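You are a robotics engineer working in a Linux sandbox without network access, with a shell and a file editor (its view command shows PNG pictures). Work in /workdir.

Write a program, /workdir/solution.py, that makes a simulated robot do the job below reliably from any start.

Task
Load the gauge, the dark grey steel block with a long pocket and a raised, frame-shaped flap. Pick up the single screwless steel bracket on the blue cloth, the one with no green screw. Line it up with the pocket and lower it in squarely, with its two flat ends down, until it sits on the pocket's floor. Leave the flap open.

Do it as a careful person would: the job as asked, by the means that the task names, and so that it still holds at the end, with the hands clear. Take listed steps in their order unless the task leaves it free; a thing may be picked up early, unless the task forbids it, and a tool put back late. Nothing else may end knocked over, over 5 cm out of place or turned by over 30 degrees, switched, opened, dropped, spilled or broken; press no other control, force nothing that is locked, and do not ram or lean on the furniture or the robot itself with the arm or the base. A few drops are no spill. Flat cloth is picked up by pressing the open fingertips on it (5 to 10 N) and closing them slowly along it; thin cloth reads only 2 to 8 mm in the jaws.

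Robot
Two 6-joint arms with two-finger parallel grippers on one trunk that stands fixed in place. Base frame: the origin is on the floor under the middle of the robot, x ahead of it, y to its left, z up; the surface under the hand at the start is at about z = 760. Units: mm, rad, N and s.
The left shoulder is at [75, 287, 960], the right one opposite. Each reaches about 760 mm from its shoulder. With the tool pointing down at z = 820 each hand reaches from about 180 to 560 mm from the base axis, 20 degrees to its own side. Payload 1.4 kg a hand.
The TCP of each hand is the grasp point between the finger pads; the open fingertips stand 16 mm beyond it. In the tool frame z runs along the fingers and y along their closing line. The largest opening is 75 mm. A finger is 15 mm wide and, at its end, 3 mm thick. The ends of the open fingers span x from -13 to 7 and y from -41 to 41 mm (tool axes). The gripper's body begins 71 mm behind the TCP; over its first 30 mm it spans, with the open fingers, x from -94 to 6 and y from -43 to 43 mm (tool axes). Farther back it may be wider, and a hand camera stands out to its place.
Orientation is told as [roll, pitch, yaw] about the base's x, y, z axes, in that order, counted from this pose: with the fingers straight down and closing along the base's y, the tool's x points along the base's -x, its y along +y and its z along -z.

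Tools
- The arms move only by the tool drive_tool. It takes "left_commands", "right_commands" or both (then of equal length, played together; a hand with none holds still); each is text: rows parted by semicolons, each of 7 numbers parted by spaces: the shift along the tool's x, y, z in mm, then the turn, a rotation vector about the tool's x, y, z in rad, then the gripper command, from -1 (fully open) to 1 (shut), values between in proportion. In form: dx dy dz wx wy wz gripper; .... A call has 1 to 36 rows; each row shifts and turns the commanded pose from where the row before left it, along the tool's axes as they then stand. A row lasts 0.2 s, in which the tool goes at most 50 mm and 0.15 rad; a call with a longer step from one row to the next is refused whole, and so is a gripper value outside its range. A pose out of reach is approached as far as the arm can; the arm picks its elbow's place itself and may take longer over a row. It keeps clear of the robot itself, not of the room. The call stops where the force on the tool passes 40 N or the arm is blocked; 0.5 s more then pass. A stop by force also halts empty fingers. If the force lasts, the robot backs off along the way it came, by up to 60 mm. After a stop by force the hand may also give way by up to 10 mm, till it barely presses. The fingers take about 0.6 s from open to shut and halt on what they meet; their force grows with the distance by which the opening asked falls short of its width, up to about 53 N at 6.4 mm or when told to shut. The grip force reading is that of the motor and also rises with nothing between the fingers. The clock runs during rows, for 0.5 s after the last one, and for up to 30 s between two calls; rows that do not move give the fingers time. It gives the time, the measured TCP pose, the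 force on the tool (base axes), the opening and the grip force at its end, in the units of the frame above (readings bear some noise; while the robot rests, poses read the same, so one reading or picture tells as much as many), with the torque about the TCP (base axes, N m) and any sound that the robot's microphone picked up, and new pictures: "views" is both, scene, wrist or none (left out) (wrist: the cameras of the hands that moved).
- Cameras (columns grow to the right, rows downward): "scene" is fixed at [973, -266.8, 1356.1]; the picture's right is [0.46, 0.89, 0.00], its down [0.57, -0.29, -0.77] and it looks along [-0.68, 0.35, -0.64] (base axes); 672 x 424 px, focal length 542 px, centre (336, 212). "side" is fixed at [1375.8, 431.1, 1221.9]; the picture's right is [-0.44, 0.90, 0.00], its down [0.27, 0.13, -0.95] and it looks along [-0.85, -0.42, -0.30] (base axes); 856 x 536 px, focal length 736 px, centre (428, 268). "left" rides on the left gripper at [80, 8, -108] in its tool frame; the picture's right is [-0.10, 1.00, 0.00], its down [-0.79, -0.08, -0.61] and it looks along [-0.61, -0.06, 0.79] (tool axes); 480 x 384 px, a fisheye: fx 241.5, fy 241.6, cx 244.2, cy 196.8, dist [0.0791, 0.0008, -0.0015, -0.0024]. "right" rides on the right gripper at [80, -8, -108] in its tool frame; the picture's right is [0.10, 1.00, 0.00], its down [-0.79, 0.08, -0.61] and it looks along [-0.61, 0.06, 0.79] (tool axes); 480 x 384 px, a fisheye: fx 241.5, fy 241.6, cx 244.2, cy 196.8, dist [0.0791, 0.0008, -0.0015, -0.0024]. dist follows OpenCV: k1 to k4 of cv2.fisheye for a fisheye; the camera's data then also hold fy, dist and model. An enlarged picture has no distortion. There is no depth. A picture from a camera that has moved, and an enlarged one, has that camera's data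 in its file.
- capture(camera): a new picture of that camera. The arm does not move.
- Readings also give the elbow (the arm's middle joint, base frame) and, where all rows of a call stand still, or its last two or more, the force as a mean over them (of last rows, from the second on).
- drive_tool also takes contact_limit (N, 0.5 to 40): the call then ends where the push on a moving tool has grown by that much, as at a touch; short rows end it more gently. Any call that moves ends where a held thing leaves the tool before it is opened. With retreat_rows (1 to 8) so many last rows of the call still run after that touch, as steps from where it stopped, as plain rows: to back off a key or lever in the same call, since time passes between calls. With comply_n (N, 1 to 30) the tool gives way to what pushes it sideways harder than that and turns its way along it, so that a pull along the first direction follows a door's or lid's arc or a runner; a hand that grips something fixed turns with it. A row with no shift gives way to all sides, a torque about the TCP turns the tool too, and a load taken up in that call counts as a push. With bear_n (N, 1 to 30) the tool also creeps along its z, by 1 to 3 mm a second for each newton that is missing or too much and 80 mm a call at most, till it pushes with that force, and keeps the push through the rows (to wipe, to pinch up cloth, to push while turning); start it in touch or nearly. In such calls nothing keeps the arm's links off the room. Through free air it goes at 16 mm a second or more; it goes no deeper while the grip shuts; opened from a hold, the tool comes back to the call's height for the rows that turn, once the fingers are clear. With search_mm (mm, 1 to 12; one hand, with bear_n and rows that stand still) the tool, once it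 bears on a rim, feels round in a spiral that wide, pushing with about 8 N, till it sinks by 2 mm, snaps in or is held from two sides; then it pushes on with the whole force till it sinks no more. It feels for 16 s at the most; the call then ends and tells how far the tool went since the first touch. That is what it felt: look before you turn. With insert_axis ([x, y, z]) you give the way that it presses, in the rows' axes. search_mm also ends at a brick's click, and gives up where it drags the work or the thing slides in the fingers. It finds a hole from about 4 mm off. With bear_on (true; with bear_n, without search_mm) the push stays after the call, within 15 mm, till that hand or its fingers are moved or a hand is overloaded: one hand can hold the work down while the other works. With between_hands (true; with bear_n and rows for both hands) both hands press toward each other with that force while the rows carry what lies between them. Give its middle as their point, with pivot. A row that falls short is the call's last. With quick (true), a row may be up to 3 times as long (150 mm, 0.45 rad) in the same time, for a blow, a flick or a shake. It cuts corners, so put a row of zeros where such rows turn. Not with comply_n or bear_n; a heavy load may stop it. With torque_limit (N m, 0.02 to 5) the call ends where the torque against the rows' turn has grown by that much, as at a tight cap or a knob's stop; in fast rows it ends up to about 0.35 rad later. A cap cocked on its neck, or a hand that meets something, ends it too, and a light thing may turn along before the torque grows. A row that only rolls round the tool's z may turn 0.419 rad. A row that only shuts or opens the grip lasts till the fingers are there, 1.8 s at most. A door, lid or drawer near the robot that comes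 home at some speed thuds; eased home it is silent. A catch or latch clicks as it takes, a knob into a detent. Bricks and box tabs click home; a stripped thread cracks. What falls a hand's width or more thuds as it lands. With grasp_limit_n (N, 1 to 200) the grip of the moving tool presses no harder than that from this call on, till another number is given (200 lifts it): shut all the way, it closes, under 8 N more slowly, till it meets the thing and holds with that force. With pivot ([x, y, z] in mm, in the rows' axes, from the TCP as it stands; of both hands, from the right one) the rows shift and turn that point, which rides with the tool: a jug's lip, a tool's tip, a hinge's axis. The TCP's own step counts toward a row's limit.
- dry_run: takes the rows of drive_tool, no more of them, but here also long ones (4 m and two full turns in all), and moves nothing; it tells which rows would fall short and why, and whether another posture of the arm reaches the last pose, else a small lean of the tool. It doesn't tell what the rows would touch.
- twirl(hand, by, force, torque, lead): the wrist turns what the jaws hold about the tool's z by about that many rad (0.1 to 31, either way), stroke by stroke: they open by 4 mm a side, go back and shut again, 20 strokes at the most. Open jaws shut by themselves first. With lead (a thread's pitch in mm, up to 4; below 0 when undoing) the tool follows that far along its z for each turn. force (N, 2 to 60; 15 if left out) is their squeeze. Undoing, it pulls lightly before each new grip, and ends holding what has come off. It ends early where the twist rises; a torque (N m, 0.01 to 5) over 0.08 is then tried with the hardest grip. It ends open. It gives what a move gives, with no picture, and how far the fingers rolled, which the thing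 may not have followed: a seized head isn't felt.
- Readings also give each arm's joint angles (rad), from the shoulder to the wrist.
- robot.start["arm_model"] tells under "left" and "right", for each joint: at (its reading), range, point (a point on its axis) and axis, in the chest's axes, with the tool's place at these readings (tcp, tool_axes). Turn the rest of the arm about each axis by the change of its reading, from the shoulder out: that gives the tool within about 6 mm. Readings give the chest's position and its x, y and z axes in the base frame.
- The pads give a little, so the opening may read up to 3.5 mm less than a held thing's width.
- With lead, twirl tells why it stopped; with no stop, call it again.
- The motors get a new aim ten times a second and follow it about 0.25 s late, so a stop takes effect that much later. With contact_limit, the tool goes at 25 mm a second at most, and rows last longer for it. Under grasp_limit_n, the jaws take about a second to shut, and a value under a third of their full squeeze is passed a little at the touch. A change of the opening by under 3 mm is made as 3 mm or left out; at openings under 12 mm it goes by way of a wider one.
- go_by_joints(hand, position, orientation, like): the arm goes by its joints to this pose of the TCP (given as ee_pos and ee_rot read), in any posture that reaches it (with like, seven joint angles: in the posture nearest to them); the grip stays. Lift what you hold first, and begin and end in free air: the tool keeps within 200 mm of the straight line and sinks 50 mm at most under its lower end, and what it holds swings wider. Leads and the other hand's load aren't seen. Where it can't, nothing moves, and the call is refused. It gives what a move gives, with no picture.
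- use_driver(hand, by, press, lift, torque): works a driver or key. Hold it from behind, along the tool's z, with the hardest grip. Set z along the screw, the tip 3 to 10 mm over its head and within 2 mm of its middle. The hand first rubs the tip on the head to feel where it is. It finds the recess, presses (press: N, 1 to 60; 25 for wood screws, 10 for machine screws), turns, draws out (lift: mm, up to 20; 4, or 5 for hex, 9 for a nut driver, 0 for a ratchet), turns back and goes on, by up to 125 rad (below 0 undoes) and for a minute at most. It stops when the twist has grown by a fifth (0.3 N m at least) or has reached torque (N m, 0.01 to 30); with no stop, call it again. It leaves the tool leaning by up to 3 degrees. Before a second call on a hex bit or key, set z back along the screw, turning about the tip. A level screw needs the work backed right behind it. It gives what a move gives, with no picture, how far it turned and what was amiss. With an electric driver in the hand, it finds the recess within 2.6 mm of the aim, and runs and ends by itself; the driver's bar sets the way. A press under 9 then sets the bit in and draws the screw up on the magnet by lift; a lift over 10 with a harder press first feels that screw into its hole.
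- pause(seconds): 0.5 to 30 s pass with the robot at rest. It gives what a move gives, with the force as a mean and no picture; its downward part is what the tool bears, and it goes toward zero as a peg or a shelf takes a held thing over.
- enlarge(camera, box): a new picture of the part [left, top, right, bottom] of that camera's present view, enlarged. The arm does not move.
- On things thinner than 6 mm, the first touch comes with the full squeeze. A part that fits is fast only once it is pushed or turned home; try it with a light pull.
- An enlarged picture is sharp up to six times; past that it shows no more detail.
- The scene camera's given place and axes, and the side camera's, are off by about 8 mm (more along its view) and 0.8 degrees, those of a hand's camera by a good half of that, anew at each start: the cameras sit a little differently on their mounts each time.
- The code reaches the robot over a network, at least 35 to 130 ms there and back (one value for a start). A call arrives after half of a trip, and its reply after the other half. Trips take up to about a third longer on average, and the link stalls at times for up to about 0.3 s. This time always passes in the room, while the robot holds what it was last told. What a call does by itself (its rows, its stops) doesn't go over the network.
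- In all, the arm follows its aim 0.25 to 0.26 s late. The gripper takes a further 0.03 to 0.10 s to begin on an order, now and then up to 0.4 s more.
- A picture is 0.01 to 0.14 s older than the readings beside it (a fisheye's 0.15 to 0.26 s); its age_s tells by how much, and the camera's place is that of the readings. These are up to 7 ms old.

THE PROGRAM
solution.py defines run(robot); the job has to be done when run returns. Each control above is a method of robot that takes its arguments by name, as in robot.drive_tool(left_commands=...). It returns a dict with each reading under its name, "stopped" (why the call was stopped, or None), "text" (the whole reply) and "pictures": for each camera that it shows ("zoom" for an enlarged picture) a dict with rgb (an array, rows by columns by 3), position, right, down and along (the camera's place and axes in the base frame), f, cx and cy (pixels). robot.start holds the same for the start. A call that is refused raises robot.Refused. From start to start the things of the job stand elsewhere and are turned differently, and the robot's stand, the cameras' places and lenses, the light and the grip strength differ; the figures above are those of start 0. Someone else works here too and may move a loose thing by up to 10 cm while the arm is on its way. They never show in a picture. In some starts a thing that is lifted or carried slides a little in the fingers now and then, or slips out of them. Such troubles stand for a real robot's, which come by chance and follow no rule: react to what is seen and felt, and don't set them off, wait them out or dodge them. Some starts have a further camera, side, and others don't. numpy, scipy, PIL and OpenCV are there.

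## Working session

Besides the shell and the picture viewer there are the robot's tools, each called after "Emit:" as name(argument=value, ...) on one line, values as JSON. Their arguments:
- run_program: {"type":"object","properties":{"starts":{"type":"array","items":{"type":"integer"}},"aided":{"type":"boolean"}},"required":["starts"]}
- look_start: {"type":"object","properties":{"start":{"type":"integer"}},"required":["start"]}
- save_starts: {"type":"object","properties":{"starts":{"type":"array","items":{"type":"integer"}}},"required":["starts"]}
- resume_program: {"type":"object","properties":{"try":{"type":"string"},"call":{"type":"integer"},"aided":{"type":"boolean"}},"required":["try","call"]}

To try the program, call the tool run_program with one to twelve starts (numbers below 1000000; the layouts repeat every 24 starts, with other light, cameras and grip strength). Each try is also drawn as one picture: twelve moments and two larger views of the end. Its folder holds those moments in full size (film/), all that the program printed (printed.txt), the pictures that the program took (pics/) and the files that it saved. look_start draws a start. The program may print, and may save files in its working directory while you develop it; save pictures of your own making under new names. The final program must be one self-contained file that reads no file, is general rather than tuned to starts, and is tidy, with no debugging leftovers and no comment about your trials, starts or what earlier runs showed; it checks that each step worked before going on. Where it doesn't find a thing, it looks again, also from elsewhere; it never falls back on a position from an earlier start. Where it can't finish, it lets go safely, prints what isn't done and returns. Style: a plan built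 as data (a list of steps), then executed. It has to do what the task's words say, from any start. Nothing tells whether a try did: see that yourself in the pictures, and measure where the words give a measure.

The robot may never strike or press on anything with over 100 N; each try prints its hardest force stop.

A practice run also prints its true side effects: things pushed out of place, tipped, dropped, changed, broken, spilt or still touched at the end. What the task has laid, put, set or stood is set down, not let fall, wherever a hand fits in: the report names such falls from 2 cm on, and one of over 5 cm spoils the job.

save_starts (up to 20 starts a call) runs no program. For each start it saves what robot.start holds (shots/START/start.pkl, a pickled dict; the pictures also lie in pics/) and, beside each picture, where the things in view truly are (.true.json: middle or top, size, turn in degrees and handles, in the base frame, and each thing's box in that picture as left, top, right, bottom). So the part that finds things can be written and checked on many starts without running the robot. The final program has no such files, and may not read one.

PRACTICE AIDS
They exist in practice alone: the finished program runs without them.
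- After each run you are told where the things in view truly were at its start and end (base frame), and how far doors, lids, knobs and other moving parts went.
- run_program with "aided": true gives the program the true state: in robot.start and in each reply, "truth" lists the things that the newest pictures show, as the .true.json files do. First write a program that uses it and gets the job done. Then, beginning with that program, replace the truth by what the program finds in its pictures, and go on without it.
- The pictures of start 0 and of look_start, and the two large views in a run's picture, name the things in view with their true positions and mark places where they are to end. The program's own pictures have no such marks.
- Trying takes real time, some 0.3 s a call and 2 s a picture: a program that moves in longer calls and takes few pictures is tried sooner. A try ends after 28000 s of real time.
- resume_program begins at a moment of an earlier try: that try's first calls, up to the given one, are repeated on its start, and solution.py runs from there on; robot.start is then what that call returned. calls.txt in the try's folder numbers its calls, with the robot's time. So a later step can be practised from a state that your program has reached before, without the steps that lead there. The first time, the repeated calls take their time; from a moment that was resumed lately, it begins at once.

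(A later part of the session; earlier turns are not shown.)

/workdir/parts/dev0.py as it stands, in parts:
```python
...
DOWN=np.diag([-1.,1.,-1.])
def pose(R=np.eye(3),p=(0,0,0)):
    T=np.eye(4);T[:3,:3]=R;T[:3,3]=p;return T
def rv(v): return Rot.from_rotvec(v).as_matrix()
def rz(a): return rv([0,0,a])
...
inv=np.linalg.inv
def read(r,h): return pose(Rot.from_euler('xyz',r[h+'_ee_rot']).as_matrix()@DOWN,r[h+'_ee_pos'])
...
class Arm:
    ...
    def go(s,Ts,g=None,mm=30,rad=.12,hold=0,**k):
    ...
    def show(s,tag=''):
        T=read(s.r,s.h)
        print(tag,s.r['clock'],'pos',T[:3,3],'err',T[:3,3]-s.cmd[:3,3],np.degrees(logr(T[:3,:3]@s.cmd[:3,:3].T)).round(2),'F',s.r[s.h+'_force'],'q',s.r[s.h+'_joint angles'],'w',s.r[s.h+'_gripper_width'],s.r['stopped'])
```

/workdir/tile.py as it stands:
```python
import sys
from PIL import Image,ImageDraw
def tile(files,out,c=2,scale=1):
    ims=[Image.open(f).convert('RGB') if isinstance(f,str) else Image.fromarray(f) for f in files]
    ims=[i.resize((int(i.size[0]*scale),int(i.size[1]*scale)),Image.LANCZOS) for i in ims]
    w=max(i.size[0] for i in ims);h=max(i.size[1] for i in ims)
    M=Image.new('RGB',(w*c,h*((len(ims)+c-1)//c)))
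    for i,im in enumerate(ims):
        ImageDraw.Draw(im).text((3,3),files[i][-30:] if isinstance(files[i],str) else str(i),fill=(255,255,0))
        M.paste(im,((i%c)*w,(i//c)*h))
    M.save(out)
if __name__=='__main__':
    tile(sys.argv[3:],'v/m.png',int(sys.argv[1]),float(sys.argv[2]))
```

View /workdir/v/m.png

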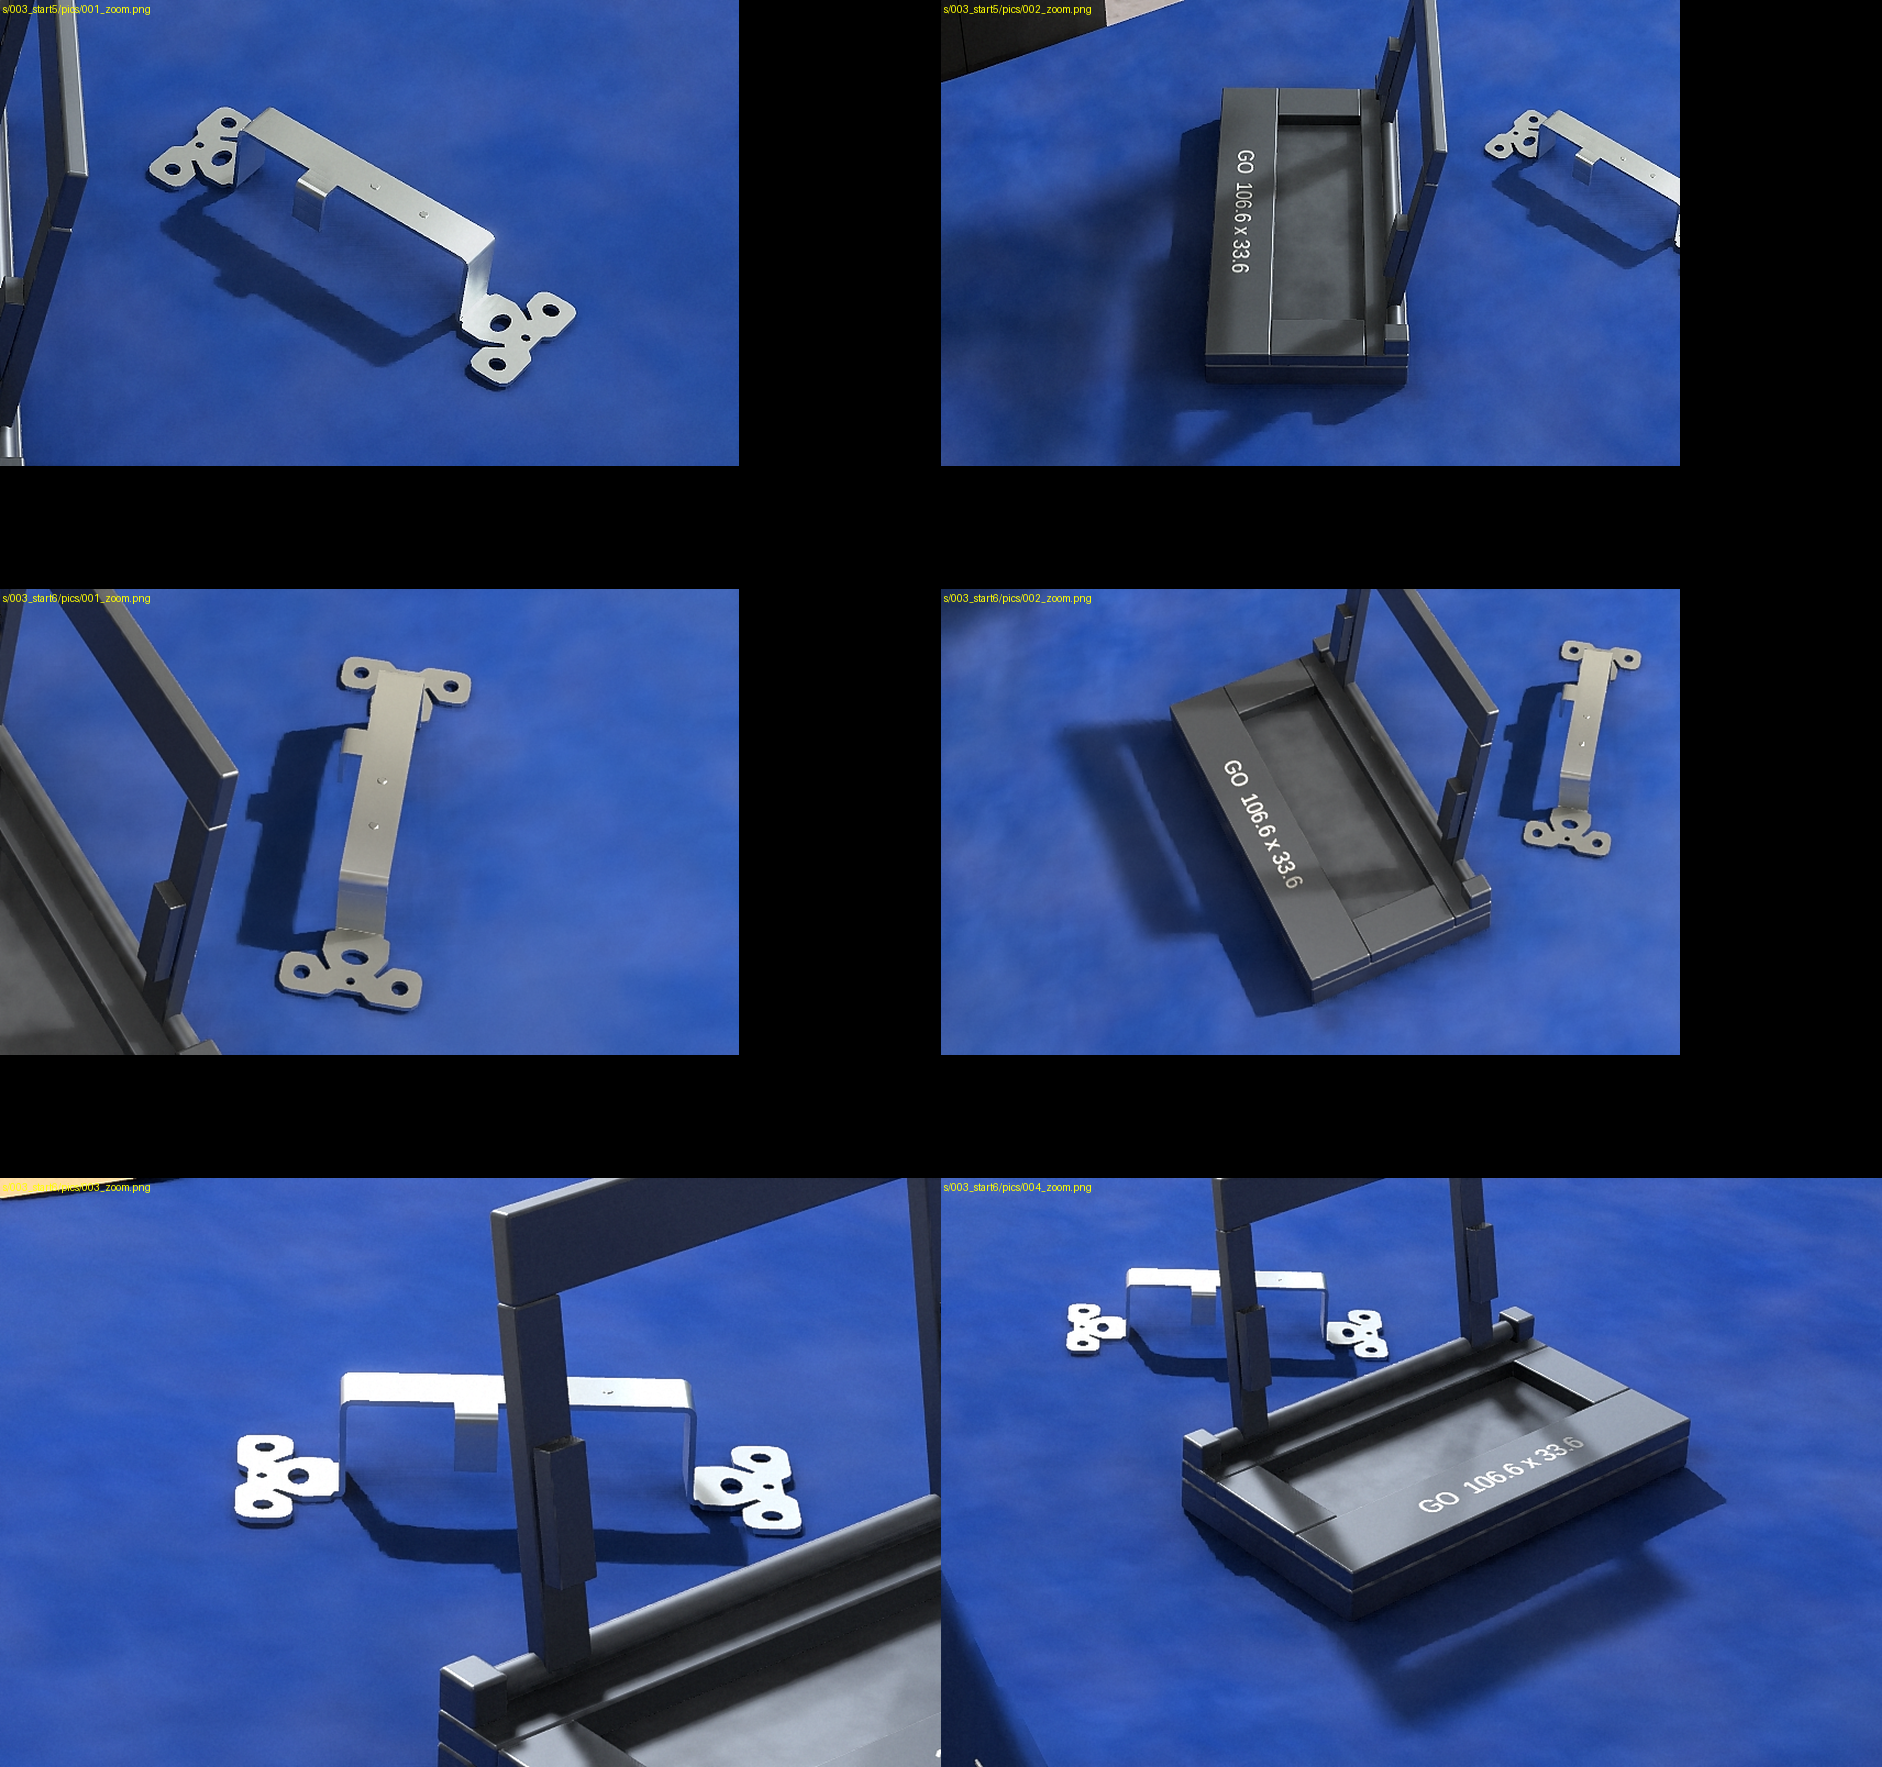

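View /workdir/runs/004_start3/film.png

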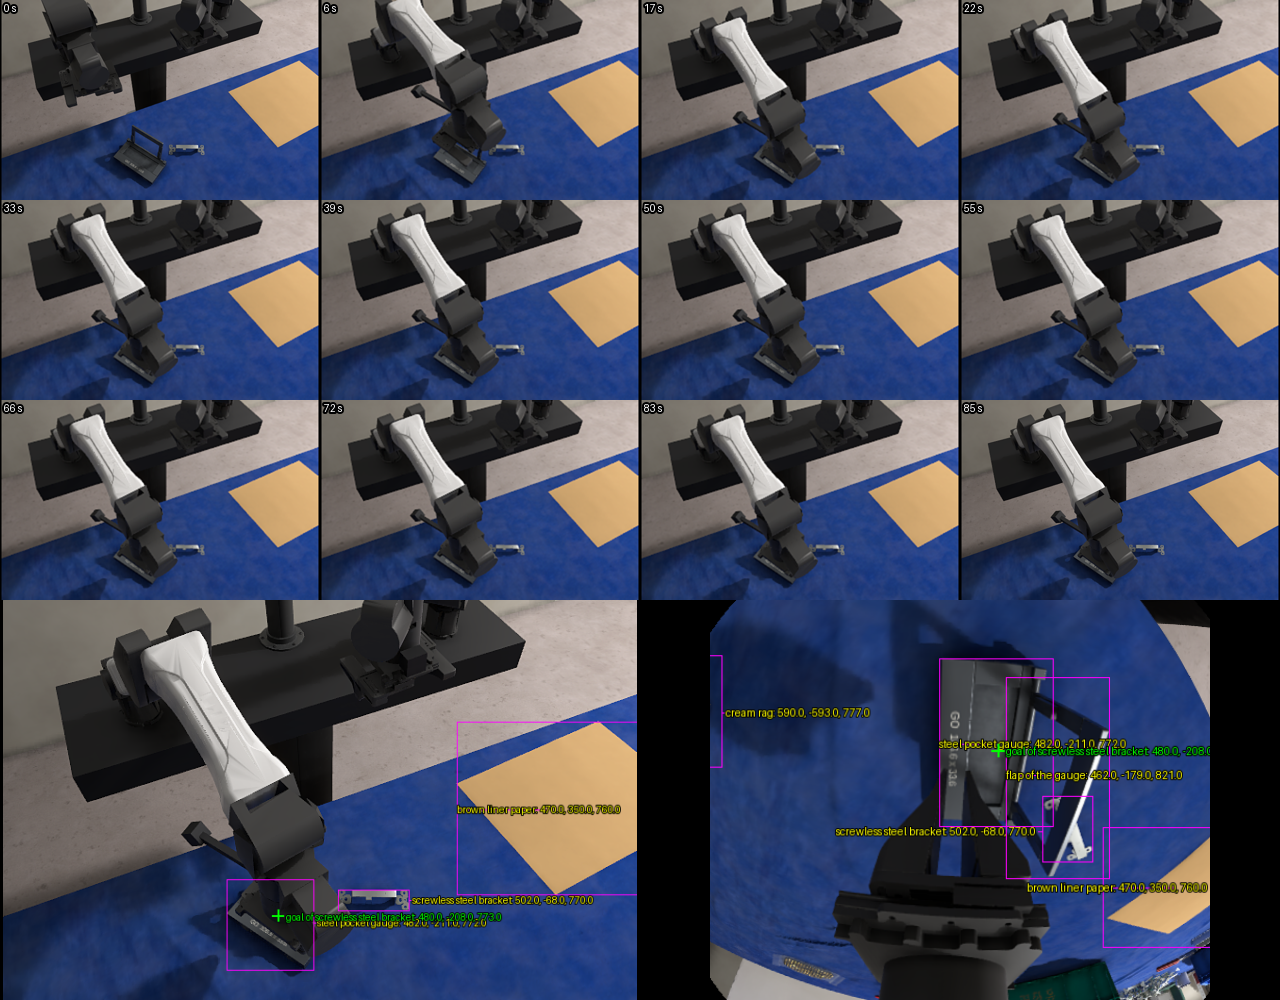

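```bash
cd /workdir && ls runs/004_start3/pics; python3 -c "
import pickle
from tile import tile
o=pickle.load(open('runs/004_start3/z.pkl','rb'))
tile([x[2]['rgb'] for x in o],'v/m.png',3,1.25)"
```

```text
000_left.json
000_left.png
000_right.json
000_right.png
000_scene.json
000_scene.png
000_side.json
000_side.png
010_right.json
010_right.png
011_zoom.json
011_zoom.png
012_zoom.json
012_zoom.png
014_right.json
014_right.png
015_zoom.json
015_zoom.png
016_zoom.json
016_zoom.png
```

View /workdir/v/m.png

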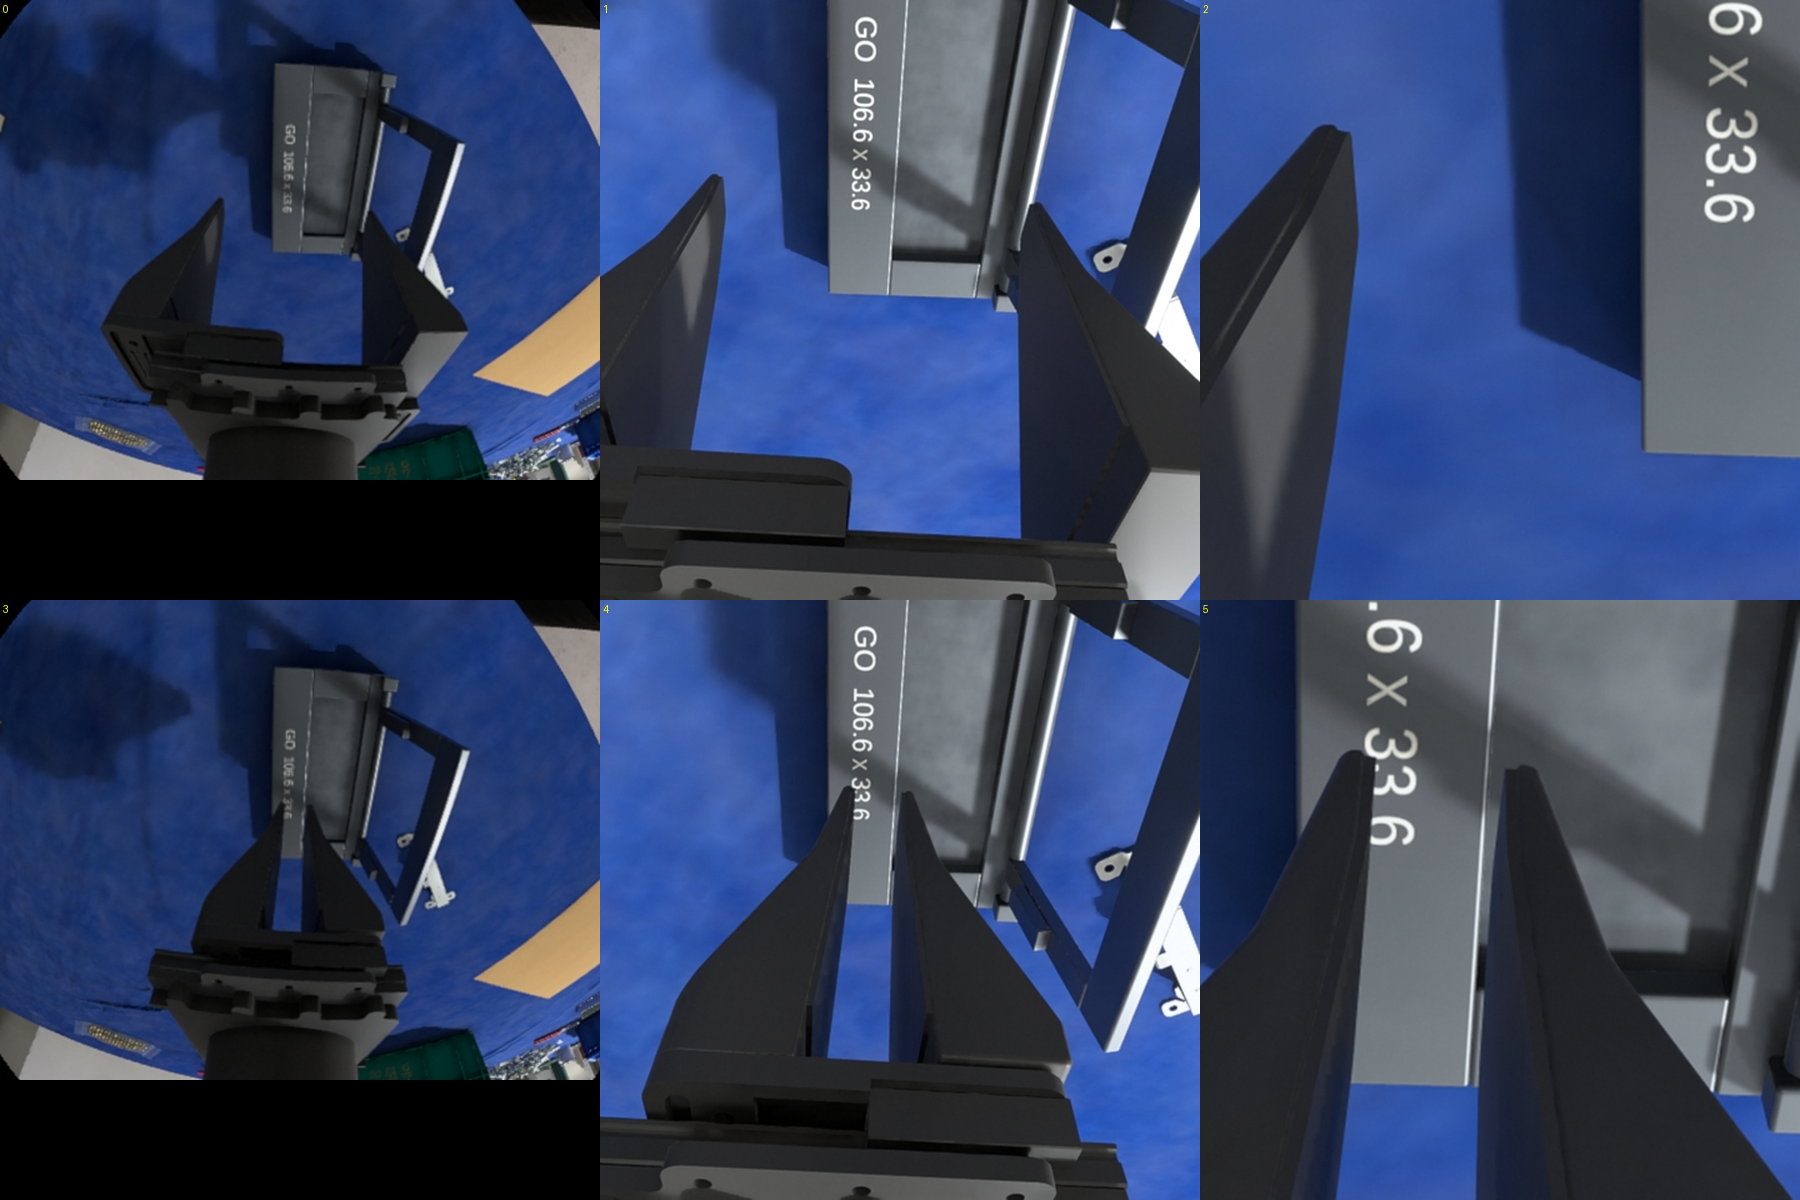

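```bash
cd /workdir && cat >> parts/dev0.py <<'E'
def campose(p): 
    R=np.c_[p['right'],p['down'],p['along']];U,_,V=np.linalg.svd(R)
    return pose(U@V,p['position'])
def app(T,P): return np.asarray(P,float)@T[:3,:3].T+T[:3,3]
def proj(p,C):
    C=np.atleast_2d(C)
    if 'dist' in p:
        r=np.hypot(C[:,0],C[:,1])+1e-9;t=np.arctan2(r,C[:,2]);k=p['dist']
        d=t*(1+k[0]*t**2+k[1]*t**4+k[2]*t**6+k[3]*t**8)
        return np.c_[p['cx']+p['f']*d*C[:,0]/r,p['cy']+p['fy']*d*C[:,1]/r]
    return np.c_[p['cx']+p['f']*C[:,0]/C[:,2],p['cy']+p['f']*C[:,1]/C[:,2]]
def zoom(robot,cam,p,C,pad=5):
    uv=proj(p,C);h,w=p['rgb'].shape[:2]
    lo=np.clip(uv.min(0)-pad,0,[w-10,h-10]);hi=np.clip(uv.max(0)+pad,10,[w,h])
    b=[int(lo[0]),int(lo[1]),int(hi[0]),int(hi[1])]
    z=robot.enlarge(camera=cam,box=b)['pictures']['zoom'];z['box']=b
    return z
def corners(c,s): return np.array([[c[0]+i*s[0],c[1]+j*s[1],c[2]+k*s[2]] for i in(-1,1) for j in(-1,1) for k in(-1,1)],float)
E
cat parts/dev0.py > solution.py; cat >> solution.py <<'E'
def run(robot):
    tr={t['name']:t for t in robot.start['truth']}
    a=Arm(robot,'right');l=Arm(robot,'left')
    l.go(pose(DOWN,[300,330,1000]))
    g=tr['pocket of the gauge']; G=pose(rz(np.radians(g['yaw'])),g['top'])
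    b=tr['screwless steel bracket']; B=pose(rz(np.radians(b['yaw'])),np.array(b['centre'])-[0,0,10])
    out=[]
    a.go(a.cmd,g=.7,hold=2)
    # gripper seen by the side camera
    p=robot.start['pictures']['side']
    P=np.array([400,-150,900.]);d=P-p['position'];az=np.arctan2(d[1],d[0])
    for k in range(4):
        y=(az+k*np.pi/2+np.pi)%(2*np.pi)-np.pi
        if abs(y-.4)>1.9: continue
        a.go(pose(rz(y)@DOWN,P),hold=2);a.show()
        T=read(a.r,'right')
        out.append(('grip',T,[zoom(robot,'side',p,app(inv(campose(p))@T,corners([0,0,-60],[100,50,90])))],None))
    a.go(pose(DOWN,P),g=-1)
    for name,O,h in (('gauge',G,125),('bracket',B,65)):
        rad=np.arctan2(O[1,3]+300,O[0,3]-60)
        a.go(pose(a.cmd[:3,:3],[O[0,3],O[1,3],900]))
        for y,lean in ((0,0),(0,-.25),(0,.3),(.8,0),(1.6,0),(-.8,0),(-1.6,0)):
            R=rz(rad+y)@DOWN@rv([0,-lean,0])
            T=pose(R,O[:3,3]+[0,0,h]+rz(rad+y)@[-(35 if name=='gauge' else 15),0,0])
            a.go(T,hold=2);a.show(name)
            p=robot.capture(camera='right')['pictures']['right']
            C=inv(campose(p))@O
            if name=='gauge':
                zs=[zoom(robot,'right',p,app(C,corners([0,0,30],[72,45,45])),10)]+[zoom(robot,'right',p,app(C,corners([x,-4,0],[38,38,9])),8) for x in(-35,35)]
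            else:
                zs=[zoom(robot,'right',p,app(C,corners([0,0,10],[55,18,10])),15)]+[zoom(robot,'right',p,app(C,corners([x,0,8],[22,18,9])),8) for x in(-35,35)]
            print([(z['box'],z['f'],z['cx'],z['cy'],z['rgb'].shape) for z in zs])
            out.append((name,read(a.r,'right'),zs+[p],O))
        T=a.cmd.copy();T[2,3]=900;a.go(T)
    pickle.dump(out,open('z.pkl','wb'))
E
```

```text
(no output)
```

Emit:
run_program(starts=[13,23], aided=true)

```text
start 13: the program ran to its end; ended at 66 s after 83 calls; force stops 0; side effects: none; picture: runs/005_start13/film.png
truly, at the start (base frame, mm): screwless steel bracket middle [372.0, 92.0, 770.0], turned 62.0 degrees; pocket of the gauge top [389.0, -151.0, 769.0], turned -172.0 degrees; flap of the gauge middle [394.0, -184.0, 821.0], turned to 100.0 degrees (shut 0.0, open 100.0); steel pocket gauge middle [388.0, -147.0, 772.0], turned -172.0 degrees; brown liner paper middle [420.0, 400.0, 760.0], its own corners [[556.0, 239.0, 760.0], [533.0, 579.0, 760.0], [283.0, 561.0, 760.0], [307.0, 222.0, 760.0]], 100% lying open
truly, at the end (base frame, mm): screwless steel bracket middle [372.0, 92.0, 770.0], turned 62.0 degrees; pocket of the gauge top [389.0, -151.0, 769.0], turned -172.0 degrees; steel pocket gauge middle [388.0, -147.0, 772.0], turned -172.0 degrees; brown liner paper middle [420.0, 400.0, 760.0], its own corners [[556.0, 239.0, 760.0], [533.0, 579.0, 760.0], [283.0, 561.0, 760.0], [307.0, 222.0, 760.0]], 100% lying open; flap of the gauge middle [394.0, -184.0, 821.0], turned to 100.0 degrees (shut 0.0, open 100.0)
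truly, parts that move: flap of the gauge turns from 0 (shut) to 100 (open) degrees: 100 at the start, 100 to 100 on the way, 100 at the end
), ([159, 79, 269, 189], 950.0, 372.4, 510.5, (480, 480, 3))]
bracket 47.7 pos [365.9  82.3 855.4] err [ 3.241  2.036 30.4  ] [  0.24  -0.09 -53.26] F [3.0, 2.1, 0.2] q [0.827, 1.222, 0.0, 0.408, 1.506, 1.571, 0.859] w 75.0 None
[([170, 70, 332, 202], 643.9, 218.3, 421.3, (480, 480, 3)), ([175, 76, 260, 159], 1234.1, 389.9, 674.6, (480, 480, 3)), ([246, 117, 326, 194], 1365.5, -10.6, 487.0, (480, 480, 3))]
bracket 49.0 pos [364.5  81.7 855.4] err [ 1.841  1.436 30.4  ] [  6.18 -13.04 -52.95] F [0.9, 1.3, 0.8] q [0.827, 1.229, 0.0, 0.394, 1.522, 1.564, 0.855] w 75.0 None
[([171, 73, 332, 204], 650.5, 216.6, 415.3, (480, 480, 3)), ([176, 79, 261, 162], 1243.8, 384.8, 660.3, (480, 480, 3)), ([247, 120, 326, 196], 1383.5, -16.3, 474.9, (480, 480, 3))]
bracket 51.5 pos [363.7  81.8 850.7] err [ 1.041  1.536 25.7  ] [  5.43 -12.21 -52.57] F [3.1, 2.7, -0.3] q [0.977, 0.738, 0.0, 1.344, 0.759, 2.009, 0.932] w 75.0 None
[([166, 23, 346, 160], 532.6, 205.6, 514.5, (480, 480, 3)), ([172, 28, 269, 120], 970.4, 353.2, 797.3, (480, 480, 3)), ([254, 74, 340, 151], 1190.8, -49.0, 692.4, (480, 480, 3))]
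bracket 54.5 pos [367.7  72.8 861.1] err [-6.211 -4.322 36.1  ] [  7.1  -12.98 -52.78] F [-4.6, -5.6, -0.5] q [0.934, 0.958, 0.0, 0.883, 1.141, 1.765, 0.145] w 75.0 None
[([221, 49, 313, 201], 675.0, 166.9, 467.8, (480, 480, 3)), ([228, 53, 300, 133], 1212.1, 128.2, 805.9, (480, 480, 3)), ([246, 128, 307, 193], 1713.1, 1.9, 506.7, (480, 480, 3))]
bracket 57.4 pos [378.2  64.9 852.5] err [ -5.804 -18.105  27.5  ] [  5.36 -12.4  -53.17] F [-0.7, 1.2, -0.4] q [0.97, 0.972, 0.0, 0.923, 1.127, 1.766, -0.607] w 75.0 None
[([204, 87, 342, 233], 727.8, 141.3, 365.3, (480, 480, 3)), ([251, 92, 337, 179], 1196.8, -28.7, 568.1, (480, 480, 3)), ([211, 150, 285, 225], 1523.3, 215.1, 300.3, (480, 480, 3))]
bracket 62.9 pos [368.4  91.8 852.1] err [11.327  1.276 27.1  ] [  5.57 -12.55 -52.42] F [2.7, 3.8, -0.2] q [0.878, 0.81, 0.0, 1.19, 0.998, 1.754, 1.686] w 75.0 None
[([143, 65, 317, 178], 590.9, 282.0, 446.4, (480, 480, 3)), ([148, 93, 231, 170], 1255.3, 548.3, 605.5, (480, 480, 3)), ([232, 71, 311, 147], 1321.8, 74.7, 755.2, (480, 480, 3))]
bracket 64.7 pos [374.   92.4 852.2] err [13.459 -9.28  27.2  ] [  2.71 -13.07 -27.64] F [3.6, 4.7, -0.8] q [0.88, 0.764, 0.0, 1.283, 0.955, 1.754, 2.053] w 75.0 None
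[([141, 48, 307, 195], 604.5, 302.2, 459.9, (480, 480, 3)), ([147, 105, 231, 187], 1255.3, 548.3, 523.9, (480, 480, 3)), ([211, 53, 301, 142], 1102.2, 178.8, 733.4, (480, 480, 3))]

start 23: the program ran to its end; ended at 67 s after 81 calls; force stops 0; side effects: reject was dragged, not carried; picture: runs/005_start23/film.png
truly, at the start (base frame, mm): screwless steel bracket middle [464.0, -88.0, 770.0], turned 6.0 degrees; pocket of the gauge top [464.0, -314.0, 769.0], turned 102.0 degrees; flap of the gauge middle [431.0, -321.0, 821.0], turned to 100.0 degrees (shut 0.0, open 100.0); steel pocket gauge middle [468.0, -313.0, 772.0], turned 102.0 degrees
truly, at the end (base frame, mm): screwless steel bracket middle [467.0, -174.0, 770.0], turned 6.0 degrees; pocket of the gauge top [464.0, -314.0, 769.0], turned 102.0 degrees; flap of the gauge middle [431.0, -321.0, 821.0], turned to 100.0 degrees (shut 0.0, open 100.0); steel pocket gauge middle [468.0, -313.0, 772.0], turned 102.0 degrees; brown liner paper middle [470.0, 400.0, 760.0], its own corners [[606.0, 239.0, 760.0], [583.0, 579.0, 760.0], [333.0, 561.0, 760.0], [357.0, 222.0, 760.0]], 100% lying open
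truly, parts that move: flap of the gauge turns from 0 (shut) to 100 (open) degrees: 100 at the start, 100 to 100 on the way, 100 at the end
 3)), ([183, 63, 292, 168], 965.4, 270.3, 593.0, (480, 480, 3))]
bracket 45.7 pos [452.5 -95.5 828.7] err [ 1.782 -0.53   3.7  ] [ 0.26 -0.51 -0.7 ] F [1.7, -0.2, 0.8] q [0.478, 0.955, 0.0, 1.028, 1.148, 1.571, 0.009] w 75.0 None
[([182, 71, 320, 238], 638.7, 219.1, 367.4, (480, 480, 3)), ([222, 75, 313, 170], 1089.6, 123.8, 601.0, (480, 480, 3)), ([189, 151, 265, 230], 1437.9, 345.2, 278.3, (480, 480, 3))]
bracket 47.5 pos [446.4 -98.8 817.9] err [-4.318 -3.83  -7.1  ] [ 1.49 -3.1  -0.45] F [10.0, 4.3, -0.3] q [0.48, 1.269, 0.0, 0.517, 1.548, 1.573, 0.005] w 75.0 None
[([177, 103, 319, 278], 623.9, 228.7, 258.2, (480, 480, 3)), ([220, 107, 312, 204], 1132.5, 130.4, 445.4, (480, 480, 3)), ([184, 186, 264, 270], 1329.2, 356.4, 60.3, (480, 480, 3))]
bracket 50.1 pos [444.7 -99.5 816.4] err [-6.018 -4.53  -8.6  ] [ 1.94 -3.25 -0.34] F [-3.1, -2.4, -2.0] q [0.478, 0.595, 0.0, 1.723, 0.457, 1.569, 0.002] w 75.0 None
[([183, 66, 328, 220], 680.8, 202.6, 412.3, (480, 480, 3)), ([221, 70, 323, 169], 1029.3, 107.0, 599.0, (480, 480, 3)), ([190, 140, 266, 211], 1489.9, 343.4, 375.4, (480, 480, 3))]
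bracket 53.3 pos [ 458.6 -103.8  827. ] err [-1.146 -1.416  2.   ] [ 2.6  -4.49 -0.65] F [-3.4, -2.9, -0.7] q [0.525, 0.813, 0.0, 1.29, 0.948, 1.571, -0.747] w 75.0 None
[([155, 105, 335, 215], 597.2, 237.5, 338.8, (480, 480, 3)), ([246, 111, 330, 190], 1289.4, -10.0, 502.9, (480, 480, 3)), ([161, 132, 246, 206], 1298.3, 469.9, 397.0, (480, 480, 3))]
bracket 56.2 pos [ 469.3 -102.7  820.6] err [-2.055 -1.627 -4.4  ] [ 1.89 -3.73 -0.24] F [3.3, 1.5, -0.6] q [0.548, 0.757, 0.0, 1.426, 0.885, 1.576, -1.531] w 75.0 None
[([149, 96, 331, 236], 585.1, 251.6, 323.4, (480, 480, 3)), ([237, 144, 325, 227], 1265.4, 38.2, 302.2, (480, 480, 3)), ([155, 101, 247, 191], 1165.9, 465.6, 503.7, (480, 480, 3))]
bracket 61.8 pos [447.5 -83.8 818.9] err [-2.246 -0.472 -6.1  ] [ 1.82 -3.85  0.29] F [5.0, 3.5, 0.4] q [0.442, 0.84, 0.0, 1.276, 0.953, 1.571, 0.752] w 75.0 None
[([171, 74, 297, 244], 631.4, 270.1, 352.4, (480, 480, 3)), ([178, 77, 268, 175], 1067.5, 343.2, 576.4, (480, 480, 3)), ([217, 159, 290, 236], 1482.8, 181.3, 235.3, (480, 480, 3))]
bracket 64.8 pos [453.5 -75.  819.8] err [-3.921 -0.48  -5.2  ] [ 1.93 -3.52  0.38] F [0.0, 0.5, -1.4] q [0.421, 0.757, 0.0, 1.429, 0.885, 1.566, 1.529] w 75.0 None
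[([149, 102, 332, 230], 584.7, 250.3, 322.4, (480, 480, 3)), ([155, 108, 246, 195], 1186.3, 470.8, 478.6, (480, 480, 3)), ([239, 142, 326, 221], 1279.0, 27.6, 324.9, (480, 480, 3))]
```

```bash
cd /workdir && python3 -c "
import pickle
from tile import tile
o=pickle.load(open('runs/005_start13/z.pkl','rb'))+pickle.load(open('runs/005_start23/z.pkl','rb'))
tile([x[2][0]['rgb'] for x in o if x[0]=='grip'],'v/m.png',2,1.0)
tile([x[2][0]['rgb'] for x in o if x[0]!='grip'],'v/m2.png',7,.58)"
```

```text
(no output)
```

View /workdir/v/m.png

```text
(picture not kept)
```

View /workdir/v/m2.png

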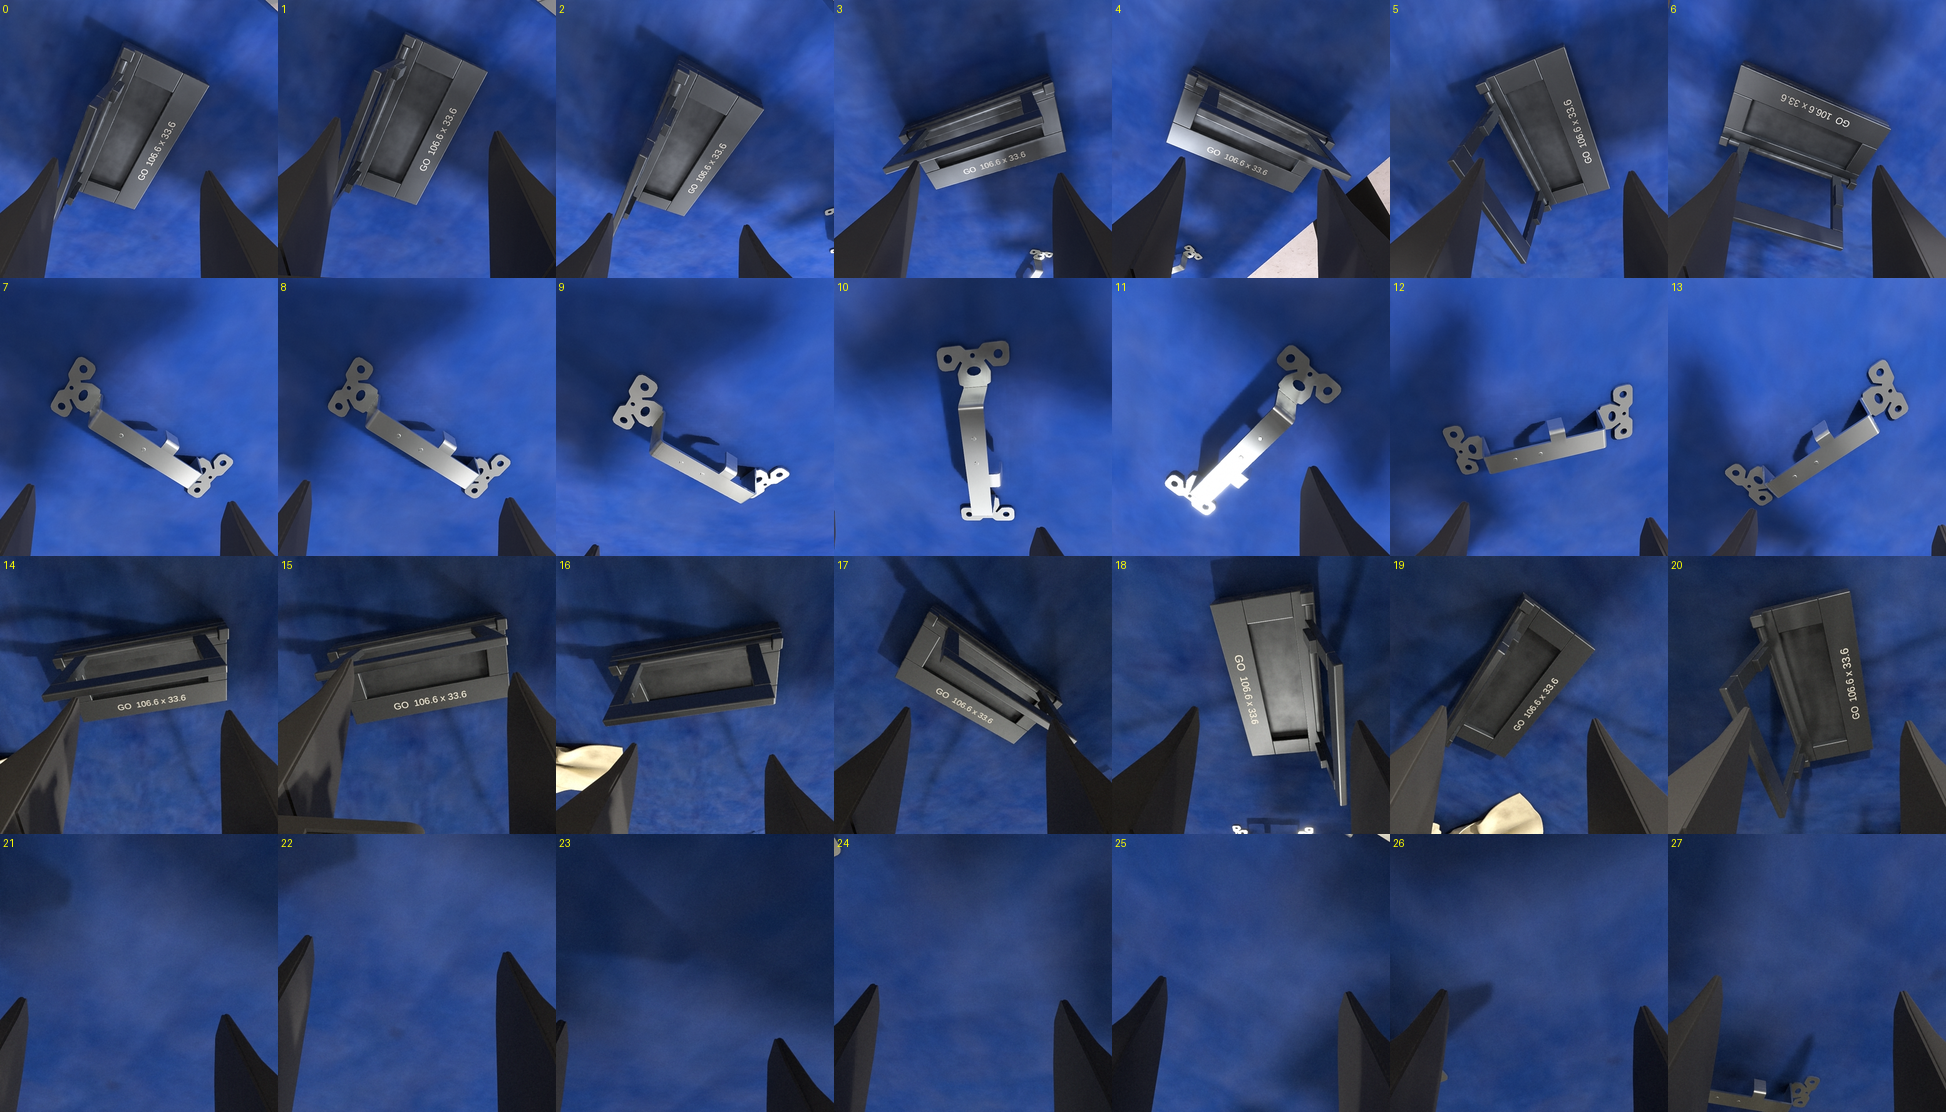

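```bash
cd /workdir && cat > rect.py <<'E'
import sys; sys.path.insert(0,'parts')
from dev0 import *
def rect(z,C,xr,yr,h,s=10,grid=5,axes=(0,1,2)):
    xs=np.arange(xr[0],xr[1],1/s);ys=np.arange(yr[1],yr[0],-1/s)
    X,Y=np.meshgrid(xs,ys);P=np.zeros((X.size,3));P[:,axes[0]]=X.ravel();P[:,axes[1]]=Y.ravel();P[:,axes[2]]=h
    uv=(proj(z,app(C,P))-.5).astype(np.float32).reshape(*X.shape,2)
    im=cv2.remap(z['rgb'],uv[...,0],uv[...,1],cv2.INTER_CUBIC)
    if grid:
        o=im.copy()
        for x in np.arange(np.ceil(xr[0]/grid)*grid,xr[1],grid):
            u=int(round((x-xr[0])*s));cv2.line(o,(u,0),(u,9999),(255,255,0),1);cv2.putText(im,'%g'%x,(u+1,10),0,.35,(255,255,0));cv2.putText(o,'%g'%x,(u+1,10),0,.35,(255,255,0))
        for y in np.arange(np.ceil(yr[0]/grid)*grid,yr[1],grid):
            v=int(round((yr[1]-y)*s));cv2.line(o,(0,v),(9999,v),(255,255,0),1);cv2.putText(im,'%g'%y,(1,v-2),0,.35,(255,255,0));cv2.putText(o,'%g'%y,(1,v-2),0,.35,(255,255,0))
        im=cv2.addWeighted(im,.7,o,.3,0)
    return im
E
python3 -c "
from rect import *
from tile import tile
o=pickle.load(open('runs/003_start6/z.pkl','rb'))
z=o['scene','screwless steel bracket'];B=pose(rz(np.radians(161)),[430,66,760])
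a=rect(z,inv(campose(z))@B,(-80,80),(-30,30),1.2,11)
b=rect(z,inv(campose(z))@B,(-80,80),(-30,30),20,11)
z=o['scene','steel pocket gauge'];G=pose(rz(np.radians(19)),[454,-38,769])
c=rect(z,inv(campose(z))@G,(-98,98),(-55,45),6,9)
from PIL import Image
Image.fromarray(np.vstack([a[:,:1760],b[150:-150,:1760],c[:,:1760]])).save('v/m.png')
"
```

```text
(no output)
```

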